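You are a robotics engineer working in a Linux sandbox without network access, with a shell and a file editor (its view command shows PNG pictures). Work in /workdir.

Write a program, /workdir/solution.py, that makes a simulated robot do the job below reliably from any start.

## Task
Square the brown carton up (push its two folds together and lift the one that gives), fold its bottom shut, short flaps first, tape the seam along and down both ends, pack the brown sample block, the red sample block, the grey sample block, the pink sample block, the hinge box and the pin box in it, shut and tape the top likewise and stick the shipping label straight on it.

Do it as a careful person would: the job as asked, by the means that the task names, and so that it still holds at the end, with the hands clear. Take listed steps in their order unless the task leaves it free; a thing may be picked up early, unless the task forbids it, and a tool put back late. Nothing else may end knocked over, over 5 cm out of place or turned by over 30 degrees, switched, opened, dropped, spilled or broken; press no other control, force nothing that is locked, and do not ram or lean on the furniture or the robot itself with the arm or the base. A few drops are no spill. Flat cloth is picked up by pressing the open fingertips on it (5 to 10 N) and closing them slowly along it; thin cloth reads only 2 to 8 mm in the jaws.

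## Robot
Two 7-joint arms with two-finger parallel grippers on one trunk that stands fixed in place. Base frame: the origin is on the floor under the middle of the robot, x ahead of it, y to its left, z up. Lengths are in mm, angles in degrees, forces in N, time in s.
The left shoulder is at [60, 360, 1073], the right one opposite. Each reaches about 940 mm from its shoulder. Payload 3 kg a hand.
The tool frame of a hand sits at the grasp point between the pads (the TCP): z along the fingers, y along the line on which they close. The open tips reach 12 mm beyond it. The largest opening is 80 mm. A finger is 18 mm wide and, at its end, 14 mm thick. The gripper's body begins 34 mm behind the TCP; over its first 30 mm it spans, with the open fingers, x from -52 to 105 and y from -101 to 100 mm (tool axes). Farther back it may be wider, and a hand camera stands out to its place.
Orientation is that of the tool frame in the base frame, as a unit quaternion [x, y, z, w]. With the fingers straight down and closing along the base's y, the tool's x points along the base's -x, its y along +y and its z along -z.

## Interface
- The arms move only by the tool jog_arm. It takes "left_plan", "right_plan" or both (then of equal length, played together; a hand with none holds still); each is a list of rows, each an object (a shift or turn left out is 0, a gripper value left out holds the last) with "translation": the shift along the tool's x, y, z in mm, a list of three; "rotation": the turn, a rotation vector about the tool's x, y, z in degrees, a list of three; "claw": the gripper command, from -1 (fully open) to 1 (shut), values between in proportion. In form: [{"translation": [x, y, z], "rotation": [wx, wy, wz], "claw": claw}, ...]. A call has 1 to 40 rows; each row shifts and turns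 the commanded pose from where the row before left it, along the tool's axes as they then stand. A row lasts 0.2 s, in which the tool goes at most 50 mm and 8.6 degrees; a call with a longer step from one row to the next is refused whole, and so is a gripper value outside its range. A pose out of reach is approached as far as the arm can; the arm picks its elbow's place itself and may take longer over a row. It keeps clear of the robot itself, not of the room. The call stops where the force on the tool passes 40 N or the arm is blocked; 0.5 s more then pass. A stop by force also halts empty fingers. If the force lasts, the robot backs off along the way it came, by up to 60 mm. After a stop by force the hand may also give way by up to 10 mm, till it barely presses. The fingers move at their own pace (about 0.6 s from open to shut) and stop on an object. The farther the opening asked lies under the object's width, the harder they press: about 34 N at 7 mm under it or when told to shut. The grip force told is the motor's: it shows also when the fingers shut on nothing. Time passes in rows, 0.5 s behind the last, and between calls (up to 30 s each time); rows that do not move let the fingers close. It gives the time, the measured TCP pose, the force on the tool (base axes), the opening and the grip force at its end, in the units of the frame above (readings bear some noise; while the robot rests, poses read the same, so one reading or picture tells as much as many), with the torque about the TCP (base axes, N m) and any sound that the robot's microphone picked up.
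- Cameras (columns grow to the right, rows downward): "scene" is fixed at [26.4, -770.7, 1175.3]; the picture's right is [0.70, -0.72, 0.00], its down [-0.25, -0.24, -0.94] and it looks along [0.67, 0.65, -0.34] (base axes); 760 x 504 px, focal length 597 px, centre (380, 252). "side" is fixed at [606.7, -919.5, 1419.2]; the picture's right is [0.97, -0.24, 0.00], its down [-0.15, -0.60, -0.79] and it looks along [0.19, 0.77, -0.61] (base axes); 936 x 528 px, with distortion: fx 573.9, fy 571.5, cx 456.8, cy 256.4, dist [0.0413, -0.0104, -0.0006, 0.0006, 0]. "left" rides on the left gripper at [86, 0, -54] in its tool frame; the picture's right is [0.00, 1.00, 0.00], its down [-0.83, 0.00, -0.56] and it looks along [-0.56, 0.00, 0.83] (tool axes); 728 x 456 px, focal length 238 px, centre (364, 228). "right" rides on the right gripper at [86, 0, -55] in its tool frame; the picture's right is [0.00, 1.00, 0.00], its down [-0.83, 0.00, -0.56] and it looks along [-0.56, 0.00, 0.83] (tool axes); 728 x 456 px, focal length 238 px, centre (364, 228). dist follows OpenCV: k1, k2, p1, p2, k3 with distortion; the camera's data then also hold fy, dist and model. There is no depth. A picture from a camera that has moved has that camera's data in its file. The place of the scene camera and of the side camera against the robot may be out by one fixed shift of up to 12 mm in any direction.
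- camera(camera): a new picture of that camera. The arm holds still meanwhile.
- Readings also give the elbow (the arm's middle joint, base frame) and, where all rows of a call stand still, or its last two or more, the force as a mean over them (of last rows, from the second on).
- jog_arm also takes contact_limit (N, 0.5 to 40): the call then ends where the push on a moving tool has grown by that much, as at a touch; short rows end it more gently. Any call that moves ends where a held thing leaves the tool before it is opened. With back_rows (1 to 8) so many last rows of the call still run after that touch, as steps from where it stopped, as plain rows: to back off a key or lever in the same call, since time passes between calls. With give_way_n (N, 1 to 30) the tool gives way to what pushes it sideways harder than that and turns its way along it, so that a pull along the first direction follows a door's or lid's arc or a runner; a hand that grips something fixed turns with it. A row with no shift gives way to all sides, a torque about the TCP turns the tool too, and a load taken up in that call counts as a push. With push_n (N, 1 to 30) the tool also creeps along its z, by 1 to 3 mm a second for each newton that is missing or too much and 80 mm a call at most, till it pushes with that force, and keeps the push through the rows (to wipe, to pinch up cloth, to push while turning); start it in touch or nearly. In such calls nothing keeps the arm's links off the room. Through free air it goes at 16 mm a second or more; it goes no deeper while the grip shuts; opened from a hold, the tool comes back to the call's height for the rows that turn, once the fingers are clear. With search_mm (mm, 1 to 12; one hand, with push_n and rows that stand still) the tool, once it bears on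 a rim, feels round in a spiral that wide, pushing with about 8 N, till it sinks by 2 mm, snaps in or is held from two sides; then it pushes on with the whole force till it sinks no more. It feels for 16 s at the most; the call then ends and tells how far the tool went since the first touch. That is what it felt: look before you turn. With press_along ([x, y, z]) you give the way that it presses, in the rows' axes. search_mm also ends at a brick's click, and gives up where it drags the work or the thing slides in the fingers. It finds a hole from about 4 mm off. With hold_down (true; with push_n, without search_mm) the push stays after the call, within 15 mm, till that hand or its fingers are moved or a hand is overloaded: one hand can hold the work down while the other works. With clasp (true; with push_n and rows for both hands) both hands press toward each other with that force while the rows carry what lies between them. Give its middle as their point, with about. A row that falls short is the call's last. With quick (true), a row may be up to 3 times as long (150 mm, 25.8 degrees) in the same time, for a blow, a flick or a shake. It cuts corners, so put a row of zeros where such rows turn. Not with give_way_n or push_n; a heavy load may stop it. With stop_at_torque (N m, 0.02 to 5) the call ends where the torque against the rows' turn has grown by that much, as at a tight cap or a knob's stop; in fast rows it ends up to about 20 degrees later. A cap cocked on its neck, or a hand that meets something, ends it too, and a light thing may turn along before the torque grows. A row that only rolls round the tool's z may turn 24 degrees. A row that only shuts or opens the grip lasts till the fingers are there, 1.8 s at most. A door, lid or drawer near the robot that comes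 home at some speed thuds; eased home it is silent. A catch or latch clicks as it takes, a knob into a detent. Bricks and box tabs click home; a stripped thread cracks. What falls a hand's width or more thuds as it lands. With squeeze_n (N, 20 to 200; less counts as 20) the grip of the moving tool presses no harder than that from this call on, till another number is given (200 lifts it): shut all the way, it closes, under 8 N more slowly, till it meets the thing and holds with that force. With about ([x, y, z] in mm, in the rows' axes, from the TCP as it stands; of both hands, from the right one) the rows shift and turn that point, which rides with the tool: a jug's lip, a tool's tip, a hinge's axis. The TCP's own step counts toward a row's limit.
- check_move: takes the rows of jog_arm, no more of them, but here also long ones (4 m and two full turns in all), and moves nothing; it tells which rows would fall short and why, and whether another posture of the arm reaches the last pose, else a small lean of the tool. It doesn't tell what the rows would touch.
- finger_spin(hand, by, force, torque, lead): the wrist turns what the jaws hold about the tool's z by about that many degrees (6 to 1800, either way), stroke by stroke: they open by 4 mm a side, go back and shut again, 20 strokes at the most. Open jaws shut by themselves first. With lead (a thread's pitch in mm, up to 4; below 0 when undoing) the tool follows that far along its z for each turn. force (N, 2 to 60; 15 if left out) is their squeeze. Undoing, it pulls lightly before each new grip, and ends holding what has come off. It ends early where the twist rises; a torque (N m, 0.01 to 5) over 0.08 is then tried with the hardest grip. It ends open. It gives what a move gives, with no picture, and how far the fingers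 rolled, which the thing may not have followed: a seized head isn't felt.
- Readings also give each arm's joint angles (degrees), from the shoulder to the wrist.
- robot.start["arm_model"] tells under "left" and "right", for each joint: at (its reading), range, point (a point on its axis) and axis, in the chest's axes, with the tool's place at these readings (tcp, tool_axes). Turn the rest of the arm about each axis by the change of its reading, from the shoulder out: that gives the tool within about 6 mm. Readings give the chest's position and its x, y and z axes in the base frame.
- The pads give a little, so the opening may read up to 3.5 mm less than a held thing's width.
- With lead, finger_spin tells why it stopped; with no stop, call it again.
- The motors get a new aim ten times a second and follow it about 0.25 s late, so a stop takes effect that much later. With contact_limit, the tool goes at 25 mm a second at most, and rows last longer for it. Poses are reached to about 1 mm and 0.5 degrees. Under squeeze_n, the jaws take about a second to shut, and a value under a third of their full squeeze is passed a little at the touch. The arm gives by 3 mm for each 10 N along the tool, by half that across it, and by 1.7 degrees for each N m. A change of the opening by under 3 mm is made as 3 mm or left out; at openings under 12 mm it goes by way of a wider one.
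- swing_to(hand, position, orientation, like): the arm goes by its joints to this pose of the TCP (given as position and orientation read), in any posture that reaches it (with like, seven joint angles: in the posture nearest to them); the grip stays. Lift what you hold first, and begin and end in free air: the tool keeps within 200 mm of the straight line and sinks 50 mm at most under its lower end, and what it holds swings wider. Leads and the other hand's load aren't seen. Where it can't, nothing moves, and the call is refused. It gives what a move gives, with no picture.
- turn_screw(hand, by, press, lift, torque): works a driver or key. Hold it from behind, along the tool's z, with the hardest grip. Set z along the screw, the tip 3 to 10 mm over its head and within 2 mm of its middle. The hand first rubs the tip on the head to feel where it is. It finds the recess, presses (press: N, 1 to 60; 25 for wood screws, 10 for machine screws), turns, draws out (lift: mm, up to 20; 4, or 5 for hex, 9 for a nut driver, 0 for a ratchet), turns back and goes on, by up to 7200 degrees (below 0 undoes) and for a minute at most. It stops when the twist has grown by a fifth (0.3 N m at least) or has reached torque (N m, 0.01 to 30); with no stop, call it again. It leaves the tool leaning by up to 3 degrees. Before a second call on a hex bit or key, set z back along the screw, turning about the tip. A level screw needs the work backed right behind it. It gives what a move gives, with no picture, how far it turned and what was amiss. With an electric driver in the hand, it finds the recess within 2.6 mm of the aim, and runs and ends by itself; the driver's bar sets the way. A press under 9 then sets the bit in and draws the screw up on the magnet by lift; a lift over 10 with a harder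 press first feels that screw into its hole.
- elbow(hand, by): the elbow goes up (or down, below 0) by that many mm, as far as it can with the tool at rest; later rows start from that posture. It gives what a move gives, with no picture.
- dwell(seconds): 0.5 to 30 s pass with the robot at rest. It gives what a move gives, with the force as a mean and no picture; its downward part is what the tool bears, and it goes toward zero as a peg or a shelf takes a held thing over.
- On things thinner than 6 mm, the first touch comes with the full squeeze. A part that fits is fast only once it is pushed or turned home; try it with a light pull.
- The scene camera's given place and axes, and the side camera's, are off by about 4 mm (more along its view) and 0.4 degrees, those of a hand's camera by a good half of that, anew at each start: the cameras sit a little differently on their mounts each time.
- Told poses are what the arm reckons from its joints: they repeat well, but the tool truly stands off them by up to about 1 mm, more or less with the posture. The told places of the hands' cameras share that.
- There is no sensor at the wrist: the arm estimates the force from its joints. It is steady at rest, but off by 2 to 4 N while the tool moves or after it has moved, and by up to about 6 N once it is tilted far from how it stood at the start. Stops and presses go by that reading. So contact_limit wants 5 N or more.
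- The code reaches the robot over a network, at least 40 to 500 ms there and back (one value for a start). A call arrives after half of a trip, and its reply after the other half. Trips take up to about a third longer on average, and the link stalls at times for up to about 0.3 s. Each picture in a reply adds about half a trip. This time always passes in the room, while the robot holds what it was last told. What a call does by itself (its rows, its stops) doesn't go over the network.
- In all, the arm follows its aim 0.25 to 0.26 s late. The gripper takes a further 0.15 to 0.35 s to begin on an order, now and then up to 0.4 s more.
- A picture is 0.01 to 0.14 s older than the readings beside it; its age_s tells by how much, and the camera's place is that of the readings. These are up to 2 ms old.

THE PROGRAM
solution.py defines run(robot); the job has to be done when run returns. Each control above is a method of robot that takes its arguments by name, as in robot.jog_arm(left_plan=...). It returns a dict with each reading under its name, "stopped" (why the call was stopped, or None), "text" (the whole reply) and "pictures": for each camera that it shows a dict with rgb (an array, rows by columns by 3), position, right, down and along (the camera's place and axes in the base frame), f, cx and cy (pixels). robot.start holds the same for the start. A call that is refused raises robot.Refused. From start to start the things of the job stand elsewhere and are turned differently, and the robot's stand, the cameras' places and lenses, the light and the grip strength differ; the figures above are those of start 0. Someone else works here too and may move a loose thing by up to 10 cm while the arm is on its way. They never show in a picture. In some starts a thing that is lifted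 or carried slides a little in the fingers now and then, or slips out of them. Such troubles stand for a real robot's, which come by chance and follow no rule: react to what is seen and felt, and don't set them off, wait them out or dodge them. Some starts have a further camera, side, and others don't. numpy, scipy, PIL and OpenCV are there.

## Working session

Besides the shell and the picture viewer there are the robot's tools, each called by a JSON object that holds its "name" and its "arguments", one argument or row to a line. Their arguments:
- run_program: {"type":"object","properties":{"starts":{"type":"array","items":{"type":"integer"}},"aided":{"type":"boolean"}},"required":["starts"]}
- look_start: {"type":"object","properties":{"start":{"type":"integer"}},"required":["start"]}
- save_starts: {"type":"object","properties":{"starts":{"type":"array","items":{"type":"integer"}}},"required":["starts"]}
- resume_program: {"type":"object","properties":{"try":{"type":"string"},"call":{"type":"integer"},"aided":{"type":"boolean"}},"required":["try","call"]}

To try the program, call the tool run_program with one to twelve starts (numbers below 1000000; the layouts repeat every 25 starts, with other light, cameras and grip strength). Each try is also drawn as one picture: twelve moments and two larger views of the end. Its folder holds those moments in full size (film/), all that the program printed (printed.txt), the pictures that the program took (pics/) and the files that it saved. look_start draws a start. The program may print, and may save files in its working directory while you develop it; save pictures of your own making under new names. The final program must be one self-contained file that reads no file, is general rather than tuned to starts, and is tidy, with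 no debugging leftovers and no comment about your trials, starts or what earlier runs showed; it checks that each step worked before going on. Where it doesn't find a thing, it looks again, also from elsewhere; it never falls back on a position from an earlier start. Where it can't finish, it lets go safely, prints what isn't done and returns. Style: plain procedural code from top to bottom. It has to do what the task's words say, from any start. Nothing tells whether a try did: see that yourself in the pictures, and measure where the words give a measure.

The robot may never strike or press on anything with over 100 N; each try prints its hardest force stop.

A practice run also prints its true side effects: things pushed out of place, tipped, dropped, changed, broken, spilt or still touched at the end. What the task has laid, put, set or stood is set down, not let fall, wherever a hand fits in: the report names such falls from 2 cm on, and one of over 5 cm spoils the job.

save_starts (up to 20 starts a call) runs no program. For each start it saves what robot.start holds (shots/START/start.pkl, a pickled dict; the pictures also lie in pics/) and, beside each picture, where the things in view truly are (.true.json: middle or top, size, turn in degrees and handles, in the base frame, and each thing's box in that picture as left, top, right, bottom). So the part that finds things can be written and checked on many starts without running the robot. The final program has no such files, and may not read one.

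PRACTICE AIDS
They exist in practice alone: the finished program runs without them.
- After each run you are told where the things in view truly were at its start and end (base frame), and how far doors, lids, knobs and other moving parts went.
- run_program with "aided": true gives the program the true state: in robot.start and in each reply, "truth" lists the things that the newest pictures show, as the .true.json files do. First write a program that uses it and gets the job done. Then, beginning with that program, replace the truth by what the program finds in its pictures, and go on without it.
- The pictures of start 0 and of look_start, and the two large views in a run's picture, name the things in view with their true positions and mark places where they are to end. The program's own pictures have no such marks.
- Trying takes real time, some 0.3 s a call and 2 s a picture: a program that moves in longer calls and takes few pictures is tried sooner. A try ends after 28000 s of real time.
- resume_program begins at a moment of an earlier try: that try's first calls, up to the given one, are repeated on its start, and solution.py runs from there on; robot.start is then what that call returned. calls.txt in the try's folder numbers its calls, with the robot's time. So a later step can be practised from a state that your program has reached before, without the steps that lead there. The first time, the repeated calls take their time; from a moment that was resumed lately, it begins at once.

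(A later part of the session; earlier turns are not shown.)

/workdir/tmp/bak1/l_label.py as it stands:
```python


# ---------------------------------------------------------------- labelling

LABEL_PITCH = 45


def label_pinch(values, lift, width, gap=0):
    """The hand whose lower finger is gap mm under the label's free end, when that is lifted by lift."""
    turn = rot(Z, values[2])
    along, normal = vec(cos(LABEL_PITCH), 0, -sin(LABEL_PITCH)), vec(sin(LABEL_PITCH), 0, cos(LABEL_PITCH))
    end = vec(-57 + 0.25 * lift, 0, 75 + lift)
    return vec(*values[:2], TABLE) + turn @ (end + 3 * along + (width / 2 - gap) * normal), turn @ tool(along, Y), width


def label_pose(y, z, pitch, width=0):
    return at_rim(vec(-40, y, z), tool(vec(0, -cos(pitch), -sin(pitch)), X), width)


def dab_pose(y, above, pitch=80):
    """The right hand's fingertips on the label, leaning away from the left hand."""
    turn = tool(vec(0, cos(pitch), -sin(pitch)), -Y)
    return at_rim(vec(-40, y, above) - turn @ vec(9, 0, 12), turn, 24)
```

```bash
cd /workdir && wc -l src/*.py dev/*.py
```

```text
    71 src/a_base.py
   208 src/b_arm.py
   291 src/c_see.py
    57 src/d_survey.py
    83 src/e_gun.py
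   219 src/f_items.py
   128 src/g_square.py
    79 src/h_flaps.py
    89 src/i_tape.py
    61 src/j_turn.py
    42 src/k_pack.py
   101 src/l_label.py
    64 src/m_run.py
    14 dev/cam.py
    68 dev/dbg.py
    16 dev/e1.py
    21 dev/e10.py
    21 dev/e11.py
     8 dev/e12.py
    14 dev/e13.py
    25 dev/e2.py
    31 dev/e3.py
    36 dev/e4.py
    52 dev/e5.py
    30 dev/e6.py
    20 dev/e7.py
    13 dev/e8.py
    31 dev/e9.py
    39 dev/f1.py
    26 dev/geo.py
    36 dev/gunk.py
   114 dev/kin.py
   119 dev/kin0.py
    27 dev/lay.py
   151 dev/lib0.py
    51 dev/mock.py
    16 dev/mont.py
    15 dev/r1.py
    15 dev/r2.py
    22 dev/stubs.py
     7 dev/t1.py
    19 dev/t10.py
    29 dev/t11.py
    29 dev/t11b.py
    13 dev/t2.py
    13 dev/t3.py
    18 dev/t4.py
    26 dev/t5.py
    30 dev/t6.py
    11 dev/t7.py
    35 dev/t8.py
    21 dev/t9.py
    13 dev/v1.py
    13 dev/v10.py
    23 dev/v2.py
    20 dev/v3.py
    17 dev/v4.py
    16 dev/v5.py
     8 dev/v6.py
    22 dev/v7.py
    32 dev/v8.py
    15 dev/v9.py
     5 dev/w1.py
    27 dev/x1.py
  2986 total
```

```bash
cd /workdir && cat src/a_base.py src/b_arm.py
```

```text
"""Erects a flat carton, tapes its bottom, packs it, tapes its top and labels it.

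Lengths are in mm, angles in degrees. A pose is a pair (position, rotation matrix) in the base frame.
"""
import re

import cv2
import numpy as np
from scipy.spatial.transform import Rotation

X, Y, Z = np.eye(3)
DOWN = np.diag([-1.0, 1.0, -1.0])
HANDS = ("left", "right")
SIDE = {"left": 1, "right": -1}

TABLE = 740.0
TABLE_FRONT = 535.0

state = {}


class Trouble(Exception):
    """A step that could not be done."""


# ---------------------------------------------------------------- geometry

def vec(*values):
    return np.array(values, float)


def unit(v):
    return np.asarray(v, float) / np.linalg.norm(v)


def sin(angle):
    return np.sin(np.radians(angle))


def cos(angle):
    return np.cos(np.radians(angle))


def wrap(angle, period=360):
    return (angle + period / 2) % period - period / 2


def rot(axis, angle):
    return Rotation.from_rotvec(unit(axis) * np.radians(angle)).as_matrix()


def tool(z, x):
    """The rotation of a hand whose fingers point along z and whose camera stands out toward x."""
    z = unit(z)
    x = unit(x - z * np.dot(x, z))
    return np.column_stack([x, np.cross(z, x), z])


def cuboid(low, high):
    return np.array([[x, y, z] for x in (low[0], high[0]) for y in (low[1], high[1]) for z in (low[2], high[2])], float)


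def disc(centre, radius):
    angles = np.arange(0, 360, 12)
    return np.asarray(centre, float) + radius * np.column_stack([cos(angles), sin(angles), 0 * angles])


def placed(parts, x, y, yaw, z=TABLE):
    turn = rot(Z, yaw)
    return [part @ turn.T + vec(x, y, z) for part in parts]


# ---------------------------------------------------------------- the arms

LINKS = ((0, 333, 0), (0, 0, -90), (0, 316, 90), (82.5, 0, 90), (-82.5, 384, -90), (0, 0, 90), (88, 0, 90))
LOWEST = vec(-164, -99, -164, -174, -164, 1, -164)
HIGHEST = vec(164, 99, 164, -6, 164, 213, 164)
REST = {"left": (vec(560, 150, 1100), DOWN), "right": (vec(540, -600, 1100), DOWN)}


def shoulder(hand):
    return vec(60, 360 * SIDE[hand], 1073)


def link_angles(hand, readings):
    s = -SIDE[hand]
    return vec(s, 1, s, -1, s, -1, s) * readings + vec(0, 0, 0, 0, 0, 180, 45 * s)


def tool_pose(hand, angles):
    position, turn = shoulder(hand) - 333 * Z, np.eye(3)
    for (offset, length, twist), angle in zip(LINKS, angles):
        position = position + offset * turn[:, 0]
        turn = turn @ rot(X, twist) @ rot(Z, angle)
        position = position + length * turn[:, 2]
    return position + 207 * turn[:, 2], turn @ rot(Z, 180 + 45 * SIDE[hand])


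def postures(hand, pose):
    """All sets of link angles that reach the pose, for every second degree of the last joint."""
    def back(turn, angles):
        return turn @ Rotation.from_rotvec(-np.nan_to_num(angles)[:, None] * Z).as_matrix()

    position, turn = pose[:2]
    quarter = rot(X, 90)
    q7 = np.radians(np.arange(-164, 165, 2))
    link6 = back(turn @ rot(Z, -180 - 45 * SIDE[hand]), q7) @ quarter.T
    span = shoulder(hand) - (position - 207 * turn[:, 2] - 88 * link6[:, :, 0])
    span6 = np.einsum("nji,nj->ni", link6, span)
    upper, lower = np.hypot(316, 82.5), np.hypot(384, 82.5)
    found = []
    with np.errstate(invalid="ignore"):
        q4 = np.arccos((upper ** 2 + lower ** 2 - (span ** 2).sum(1)) / (2 * upper * lower))
        q4 += np.arctan2(316, 82.5) + np.arctan2(384, 82.5) - 2 * np.pi
        across = 82.5 - 82.5 * np.cos(q4) - 316 * np.sin(q4)
        bend = np.arccos((82.5 * np.sin(q4) - 316 * np.cos(q4) - 384) / np.hypot(span6[:, 0], span6[:, 1]))
        for wrist in (1, -1):
            q6 = (np.arctan2(span6[:, 0], span6[:, 1]) + wrist * bend) % (2 * np.pi)
            link5 = back(link6, q6) @ quarter.T
            span5 = np.einsum("nji,nj->ni", link5, span)
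            q5 = np.arctan2(-span5[:, 1] / across, span5[:, 0] / across)
            link3 = back(back(link5, q5) @ quarter, q4) @ quarter.T
            for k in (1, -1):
                q1 = np.arctan2(k * link3[:, 1, 2], k * link3[:, 0, 2])
                q2 = k * np.arccos(np.clip(link3[:, 2, 2], -1, 1))
                q3 = np.arctan2(k * link3[:, 2, 1], -k * link3[:, 2, 0])
                found.append(np.degrees(np.column_stack([q1, q2, q3, q4, q5, q6, q7])))
        found = np.vstack(found)
        return found[((found > LOWEST) & (found < HIGHEST)).all(1)]


def joint_room(angles):
    return np.minimum(angles - LOWEST, HIGHEST - angles)


def reachable(hand, pose):
    """Whether the arm gets there elbow up, with room left in all its joints."""
    found = postures(hand, pose)
    return bool(((joint_room(found).min(1) > 14) & (np.abs(found[:, 2]) < 50) & (np.abs(found[:, 4]) < 90)).any())


def note(reply):
    state["now"].update(reply)
    state["heard"] += " ".join(re.findall(r"heard: (.*)", reply["text"])) + " "
    return reply


def measured(hand):
    now = state["now"]
    return np.array(now[hand + "_position"], float), Rotation.from_quat(now[hand + "_orientation"]).as_matrix()


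def opening(hand):
    return state["now"][hand + "_opening"]


def aim(hand):
    """The pose that the hand was last told to take."""
    return state[hand, "aim"]


def shifted(pose, shift, *width):
    return (pose[0] + shift, pose[1], *width)


def rows_to(start, goal, steps):
    spin = Rotation.from_matrix(start[1].T @ goal[1]).as_rotvec() / steps
    rows = []
    for k in range(steps):
        turn = start[1] @ Rotation.from_rotvec(spin * k).as_matrix()
        rows.append({"translation": (turn.T @ (goal[0] - start[0]) / steps).tolist(), "rotation": np.degrees(spin).tolist()})
        if len(goal) > 2:
            rows[-1]["claw"] = float(np.clip(1 - goal[2] / 40, -1, 1))
    return rows


def move(left=None, right=None, speed=200, turn=40, **options):
    """Leads the hands in step through waypoints (position, rotation[, opening]).

    Gives True if a touch under contact_limit ended the move; any other stop is a Trouble.
    """
    paths = {hand: path if isinstance(path, list) else [path] for hand, path in zip(HANDS, (left, right)) if path}
    count = max(len(path) for path in paths.values())
    paths = {hand: path + path[-1:] * (count - len(path)) for hand, path in paths.items()}
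    first = 0
    for _ in range(8):
        rows, waypoint_of_row = {hand: [] for hand in paths}, []
        for i in range(first, count):
            legs = {hand: (path[i - 1] if i > first else aim(hand), path[i]) for hand, path in paths.items()}
            seconds = max(max(np.linalg.norm(b[0] - a[0]) / speed, np.degrees(Rotation.from_matrix(a[1].T @ b[1]).magnitude()) / turn)
                          for a, b in legs.values())
            steps = max(1, int(np.ceil(seconds / 0.2 - 1e-6)))
            waypoint_of_row += [i] * steps
            for hand, (a, b) in legs.items():
                rows[hand] += rows_to(a, b, steps)
        for done in range(0, len(waypoint_of_row), 40):
            reply = note(state["robot"].jog_arm(**{hand + "_plan": rows[hand][done:done + 40] for hand in rows}, **options))
            stop = reply["stopped"] or "".join(re.findall(r".*out of reach.*", reply["text"]))
            if stop:
                break
        else:
            state.update({(hand, "aim"): path[-1][:2] for hand, path in paths.items()})
            return False
        state.update({(hand, "aim"): measured(hand) for hand in (HANDS if reply["stopped"] else paths)})
        if "as much as was asked" in stop:
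            return True
        if "held thing left" not in stop:
            raise Trouble(stop)
        first = waypoint_of_row[min(done + int(re.search(r"row (\d+)", stop).group(1)), len(waypoint_of_row)) - 1]
    raise Trouble("the move was stopped again and again")


def move_both(steps, **options):
    """Like move, for a list of steps that each hold a waypoint for either hand."""
    return move(*([step[hand] for step in steps] for hand in HANDS), **options)


def settle(*hands):
    """Takes the pose of a hand that rests in free air for the one that it was told, which clears errors that add up."""
    note(state["robot"].dwell(seconds=0.5))
    state.update({(hand, "aim"): measured(hand) for hand in hands})


def grip(hand, width, **options):
    move(**{hand: shifted(aim(hand), 0, width)}, **options)


def glide(hand, goal, like=None):
    """Waypoints to goal along which all joints turn evenly, to the posture nearest to the present one or to like."""
    start = link_angles(hand, state["now"][hand + "_joint angles"])
    found = postures(hand, goal)
    if not len(found):
        raise Trouble(f"the {hand} arm can't reach {np.round(goal[0])}")
    wanted = start if like is None else like
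    cost = ((found - wanted) ** 2).sum(1) + 6 * (np.maximum(0, 30 - joint_room(found)) ** 2).sum(1)
    cost += 3 * (found[:, [2, 4]] ** 2).sum(1) * (like is None)
    change = found[cost.argmin()] - start
    steps = int(max(np.abs(change).max() / 7, np.linalg.norm(goal[0] - aim(hand)[0]) / 36)) + 1
    floor = min(goal[0][2], aim(hand)[0][2])
    way = [tool_pose(hand, start + change * k / steps) for k in range(1, steps)]
    return [(np.maximum(position, (-np.inf, -np.inf, floor)), turn, *goal[2:]) for position, turn in way] + [goal]


def travel(left=None, right=None, like=(None, None), **options):
    """Takes the hands through free air."""
    move(*(goal and glide(hand, goal, posture) for hand, goal, posture in zip(HANDS, (left, right), like)), speed=240, turn=42, **options)


def rise(hand, z, **options):
    position, turn = aim(hand)
    if position[2] < z:
        move(**{hand: (vec(*position[:2], z), turn)}, **options)


def facing(eye, target):
    """The pose that puts a hand's camera at eye, looking at target."""
    along = unit(np.subtract(target, eye))
    right = unit(np.cross(Z, along))
    turn = np.column_stack([right, np.cross(along, right), along]) @ np.array([unit(MOUNT[key]) for key in AXES])
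    return eye - turn @ MOUNT["position"], turn


def arm_shape(hand):
    """The fingers, the gripper, the wrist and the forearm, generously."""
    position, turn = measured(hand)
    half = opening(hand) / 2
    parts = [cuboid((-13, s * (half - 4), -36), (13, s * (half + 22), 16)) for s in (1, -1)]
    parts += [cuboid((-36, -105, -108), (36, 105, -30)), cuboid((-56, -26, -100), (109, 26, -30)), cuboid((-60, -60, -290), (60, 60, -100))]
    ball = cuboid((-80, -80, -80), (80, 80, 80))
    return [part @ turn.T + position for part in parts] + [np.vstack([ball + position - 230 * turn[:, 2], ball + state["now"][hand + "_elbow"]])]


def look(hand):
    """A picture from a hand's camera, with the other arm masked out."""
    pic = prepare(note(state["robot"].camera(camera=hand))["pictures"][hand], hand, opening(hand))
    ahead = [part for part in arm_shape(HANDS[hand == "left"]) if ((part - pic["position"]) @ pic["along"]).min() > 10]
    pic["free"] *= silhouette(pic, ahead) == 0
    return pic
```

```bash
cd /workdir && cat src/l_label.py src/m_run.py dev/dbg.py dev/r2.py dev/mk.sh
```

```text
# ---------------------------------------------------------------- labelling

LABEL_PITCH = 45
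LABEL_ASIDE = 40
ASIDE_PLACE = vec(628, -318, 35)
SHUT_BOUNDS = ((-89, -124, 0), (89, 124, 108))


def label_pinch(values, lift, width, gap=0):
    """The hand whose lower finger is gap mm under the label's free end, when that is lifted by lift."""
    turn = rot(Z, values[2])
    along, normal = vec(cos(LABEL_PITCH), 0, -sin(LABEL_PITCH)), vec(sin(LABEL_PITCH), 0, cos(LABEL_PITCH))
    end = vec(-57 + 0.25 * lift, 0, 75 + lift)
    return vec(*values[:2], TABLE) + turn @ (end + 3 * along + (width / 2 - gap) * normal), turn @ tool(along, Y), width


def label_pose(y, z, pitch, width=0):
    """The hand that lays the label along the seam, its free end first."""
    return at_rim(vec(-LABEL_ASIDE, y, z), tool(vec(0, -cos(pitch), -sin(pitch)), X), width)


def dab_pose(x, y, above, pitch):
    """A hand's fingertips over the carton's top, leaning away from the hand that lays the label."""
    turn = tool(vec(0, cos(pitch), -sin(pitch)), -Y)
    return at_rim(vec(x, y, above) - turn @ vec(9, 0, 12), turn, 24)


def find_label(hand):
    """Looks for the label on its feeder."""
    for back, height in ((140, 1050), (190, 1080), (100, 1020)):
        target = vec(*state["label"][:2], TABLE + 75)
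        travel(**{hand: (*facing(target + vec(-back, 60 * SIDE[hand], height - target[2]), target), 80)})
        values, quality = see_label(look(hand))
        if quality > 0.5:
            state["label"] = values
            return values
    raise Trouble("the label was not found on its feeder")


def holds_label(hand):
    """Whether the hand's camera sees white where the label should stand out of the fingers."""
    pic = look(hand)
    position, turn = measured(hand)
    spot = silhouette(pic, [cuboid((-30, -10, 35), (30, 10, 80)) @ turn.T + position]) > 0
    return pic["light"][spot].mean()


def take_label(hand):
    """Lifts the label's free end on the lower finger, pinches it and draws the label off its feeder."""
    values = find_label(hand)
    back = rot(Z, values[2]) @ -X
    start = label_pinch(values, 0, 40, 8)
    travel(**{hand: shifted(start, 20 * back + 150 * Z, 40)})
    move(**{hand: shifted(start, 20 * back + 10 * Z)}, speed=120)
    settle(hand)
    move(**{hand: start}, speed=40)
    move(**{hand: [label_pinch(values, *step) for step in ((0, 40), (10, 36), (20, 26), (27, 12), (30, 0))]}, speed=20, squeeze_n=200)
    grip(hand, 0)
    move(**{hand: [shifted(aim(hand), 15 * back + 50 * Z), shifted(aim(hand), 50 * back + 150 * Z)]}, speed=80)


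def lay_label(hand):
    """Lays the label on the carton, and pins it with the other hand while the glued finger pulls free."""
    other = HANDS[hand == "left"]
    set_rim(state["carton"][:4] + (0, 0, 180 * (hand == "right"), 0), SHUT)
    travel(**{other: dab_pose(-LABEL_ASIDE, -130, 110, 60)})
    travel(**{hand: label_pose(5, 140, 45)})
    settle(*HANDS)
    move(**{hand: [label_pose(*step) for step in ((5, 90, 45), (12, 80, 45), (28, 58, 45), (38, 38, 47), (42, 28, 48))]}, speed=40)
    move(**{other: [dab_pose(-LABEL_ASIDE, -75, 25, 60), dab_pose(-LABEL_ASIDE, -42, 8, 60)]}, speed=80)
    move(**{other: dab_pose(-LABEL_ASIDE, -42, -4, 60)}, speed=20)
    move(**{hand: label_pose(42, 32, 48, 12)})
    move(**{hand: label_pose(80, 32, 48)[:2]}, speed=15)
    move(**{hand: label_pose(110, 160, 48, 12)}, speed=120)
    move(**{other: dab_pose(-LABEL_ASIDE, -60, 160, 60)}, speed=120)


def press_label(x):
    """Dabs the label down from end to end."""
    set_rim(state["carton"], SHUT)
    travel(REST["left"], dab_pose(x, -50, 120, 80))
    move(right=dab_pose(x, -50, 10, 80), speed=120)
    settle("right")
    move(right=[dab_pose(x, y, above, 80) for y in range(-50, 51, 14) for above in (7, -4, -4, 7)], speed=30)
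    rise("right", 1000)


def stick_label():
    start = label_pinch(state["label"], 0, 40, 8)
    if clearance(hand_points(*start) + rot(Z, state["label"][2]) @ (-20 * X), [(state["carton"], *SHUT_BOUNDS)]) < 15:
        carry_between_hands(ASIDE_PLACE, SHUT)
        find_carton((*ASIDE_PLACE, 90), SHUT, SHUT)
    hand = "left" if joint_room(postures("left", start)).min(1).max(initial=0) > 20 else "right"
    travel(**{other: REST[other] for other in HANDS if other != hand})
    take_label(hand)
    holds_label(hand)
    lay_label(hand)
    press_label(-SIDE[hand] * LABEL_ASIDE)
    find_carton(state["carton"], SHUT, SHUT)


# ---------------------------------------------------------------- the job

def back_off():
    """Lifts the hands clear, and puts back the gun or the item that they hold."""
    settle(*HANDS)
    for hand in HANDS:
        if not state[hand, "load"]:
            grip(hand, max(opening(hand), 30))
        rise(hand, 1080, speed=100)
    if state["left", "load"]:
        travel(left=shifted(state["left", "load"], 230 * Z))
        set_item_down(state["left", "load"], 1030)
    if state["right", "load"] is not None:
        travel(left=REST["left"])
        travel(right=shifted(gun_grip(GUN_PARK), 250 * Z))
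        put_gun(GUN_PARK)


def persist(step, *args):
    """Does a step. If it goes wrong, backs off, looks for the carton again and tries anew."""
    for tries_left in (3, 2, 1, 0):
        try:
            return step(*args)
        except Trouble as trouble:
            print(f"{step.__name__}: {trouble}")
            back_off()
            if not tries_left:
                raise
            if state["shape"]:
                find_carton(state["carton"], *state["shape"])


STEPS = (("find the things", survey),
         ("clear the carton's place", clear_carton_area),
         ("lay the tape gun aside", park_gun),
         ("open the carton", open_carton),
         ("stand it on end", stand_carton),
         ("square it up", square_carton),
         ("fold the bottom's short flaps", fold_short_flaps, OPEN),
         ("fold the bottom's long flaps", fold_long_flaps, OPEN),
         ("tape the bottom", tape_seam, OPEN),
         ("turn the carton over", turn_carton_over),
         ("pack it", pack_items),
         ("carry it to the taping place", carry_by_flaps, TAPING_PLACE, SHUT),
         ("fold the top's short flaps", fold_short_flaps, SHUT),
         ("fold the top's long flaps", fold_long_flaps, SHUT),
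         ("tape the top", tape_seam, SHUT),
         ("stick the label on", stick_label))


def run(robot):
    state.clear()
    state.update(robot=robot, now=dict(robot.start), heard="", shape=None)
    for hand in HANDS:
        state[hand, "aim"], state[hand, "load"] = measured(hand), None
    for k, (_, *step) in enumerate(STEPS):
        try:
            persist(*step)
        except (Trouble, robot.Refused) as trouble:
            print(f"Stopped, because {trouble}. Not done: {', '.join(what for what, *_ in STEPS[k:])}.")
            return
    print("The carton is packed, taped and labelled.")

# ======== debug layer
import pickle, time, traceback
np.set_printoptions(precision=1, suppress=True, linewidth=200)
D = {'calls': 0, 'truth': {}, 'fit': 0}
class Proxy:
    def __init__(s, r): s.r = r; s.start = r.start; s.Refused = r.Refused
    def __getattr__(s, n):
        def f(**kw):
            r = getattr(s.r, n)(**kw); D['calls'] += 1
            if r.get('truth'):
                for t in r['truth']: D['truth'][t['name']] = dict(t, at=r.get('clock', state['now']['clock']))
            if 'left_position' in r:
                ex = [l for l in r['text'].split('\n') if l.strip() and not l.startswith(('clock', 'left_', 'right_', 'chest', 'stopped', 'truth', 'taken', 'left joints', 'right joints', 'stops so far'))]
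                who = [fr.name for fr in traceback.extract_stack() if fr.name not in ('move', 'move_both', 'f', 'travel', 'grip', 'look', 'rise', '<listcomp>', 'w')][-1]
                with open('trace.txt', 'a') as fo:
                    fo.write(f"{D['calls']} {r['clock']} {who} " + ' | '.join(f"{[round(a) for a in r[h + '_position']]} F{r[h + '_ft_force']} T{r[h + '_ft_torque']} o{r[h + '_opening']} q{[round(a) for a in r[h + '_joint angles']]}" for h in HANDS if n == 'jog_arm' and h + '_plan' in kw or n != 'jog_arm' and h in kw.values()) + f" {(r.get('stopped') or '')[:90]} {' / '.join(ex)[:150] if n != 'camera' else 'CAM'}\n")
                if any('leant' in l for l in ex): print('  !', who, [l for l in ex if 'leant' in l])
            return r
        return f
def tr(name): return D['truth'].get(name, {})
def flaps():
    return ' '.join(f"{''.join(w[0] for w in n.split()[2:])}{t['now']:.0f}" for n, t in sorted(D['truth'].items()) if 'now' in t and t['at'] > state['now']['clock'] - 4)
def say(*a): print(f"[{D['calls']} {state['now']['clock']:.0f}s]", *a)
def dump(name, obj):
    D['fit'] += 1; pickle.dump(obj, open(f"{name}{D['calls']:03d}.pkl", 'wb'))
def slim(p): return {k: v for k, v in p.items() if k not in ('red', 'blue', 'light')}
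def keep(): return {k: v for k, v in state.items() if k not in ('robot', 'now')}
_see_carton = see_carton
def see_carton(pics, guess, upper, lower, lying=False):
    v, q = _see_carton(pics, guess, upper, lower, lying)
    dump('carton', dict(pics=[slim(p) for p in pics], guess=guess, upper=upper, lower=lower, lying=lying, v=v, q=q, truth=dict(D['truth']), state=keep()))
    c = tr('brown carton'); e = ''
    if c and c['at'] > state['now']['clock'] - 4:
        m, R = carton_pose(v, lying, lower); sd = R @ vec(85 * sin(v[3]) + 1.75, -85 * cos(v[3]), 0)
        e = f"err{min((m + k * sd - c['centre'] for k in (1, -1)), key=np.linalg.norm)} yaw{c['yaw']}"
    if not D.get('quiet'): say('carton', v, f'q{q:.2f}', e, flaps())
    return v, q
def checkpoint(name):
    say('==', name); pickle.dump(keep(), open(f'state_{name}.pkl', 'wb'))
def begin(robot, saved=None):
    state.clear(); state.update(pickle.load(open(saved, 'rb')) if saved else {})
    state.update(robot=Proxy(robot), now=dict(robot.start), heard='')
    if not saved: state.update({(h, 'aim'): measured(h) for h in HANDS})
def probe(tag):
    pic = look('right'); dump('gun_' + tag, dict(pic=slim(pic), pose=measured('right'), aim=aim('right'), truth=tr('red tape gun'), state=keep()))
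    g = tr('red tape gun'); p, R = measured('right'); n = state['now']
    say(tag, 'gun', R.T @ (np.array(g['centre']) - p) if g and g['at'] > n['clock'] - 1 else None, 'off', p - aim('right')[0], 'F', n['right_ft_force'], n['left_ft_force'], 'o', n['right_opening'], 'heard', state['heard'].split()); state['heard'] = ''
def guarded(robot, steps, saved=None):
    begin(robot, saved)
    try: steps()
    except Trouble as t: say('TROUBLE', str(t)[:150], [(f.name, f.lineno) for f in traceback.extract_tb(t.__traceback__)][2:-1])
def peek(tag, cam='scene'):
    state['robot'].camera(camera=cam); n = state['now']; c = tr('brown carton'); g = tr('red tape gun'); p, R = measured('right')
    say(tag, 'box', box_in_rim(), flaps(), 'gun', R.T @ (np.array(g['centre']) - p) if g and g['at'] > n['clock'] - 1 else None, 'offR', p - aim('right')[0], 'FR', n['right_ft_force'], 'FL', n['left_ft_force'], 'o', n['right_opening'], state['heard'].split()); state['heard'] = ''
def resumed(robot, steps, path):
    d = pickle.load(open('/workdir/runs/' + path, 'rb')); d = d.get('state', d)
    state.clear(); state.update(d); state.update(robot=Proxy(robot), now=dict(robot.start), heard='')
    if 'clock' not in state['now']: note(state['robot'].dwell(seconds=0.5))
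    state.update({(h, 'aim'): measured(h) for h in HANDS})
    try: steps()
    except Trouble as t: say('TROUBLE', str(t)[:150], [(f.name, f.lineno) for f in traceback.extract_tb(t.__traceback__)][2:-1])
def true_box():
    c = tr('brown carton'); R = rot(Z, c['yaw'] + 90); m = np.array(c['centre'])
    return min((m + k * 86.75 * R[:, 0] for k in (1, -1)), key=lambda q: np.linalg.norm((q - state['rim'][0])[:2])), wrap(c['yaw'] + 90, 180)
def box_in_rim():
    m, yaw = true_box(); o, R = state['rim']
    return vec(*(R.T @ (m - o))[:2], wrap(yaw - np.degrees(np.arctan2(R[1, 0], R[0, 0])), 180))

_run, _persist, _handle = run, persist, handle_in_hand
def persist(step, *args):
    _persist(step, *args); name = step.__name__ + ('2' if args and args[-1] == SHUT else '')
    pickle.dump(keep(), open(f'state_{name}.pkl', 'wb')); D.setdefault('done', []).append(f"{name}@{D['calls']}")
def handle_in_hand():
    v = _handle(); g = tr('red tape gun'); p, R = measured('right')
    if D.get('verbose'): say('handle', v, R.T @ (np.array(g['centre']) - p) if g else '', opening('right'))
    return v
_holds_label = holds_label
def holds_label(hand): r = _holds_label(hand); say('label in hand', r); return r
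def run(robot):
    D['quiet'] = True; D['verbose'] = True
    try: _run(Proxy(robot))
    finally: say(' '.join(D.get('done', [])[-4:]), 'gun length', state.get('gun length'))
#!/bin/bash
cd /workdir; cat src/[a-y]_*.py $(for f in "$@"; do echo dev/$f; done) > solution.py; python3 -m py_compile solution.py && python3 -m pyflakes solution.py 2>/dev/null | head; echo built $(wc -l < solution.py)
```

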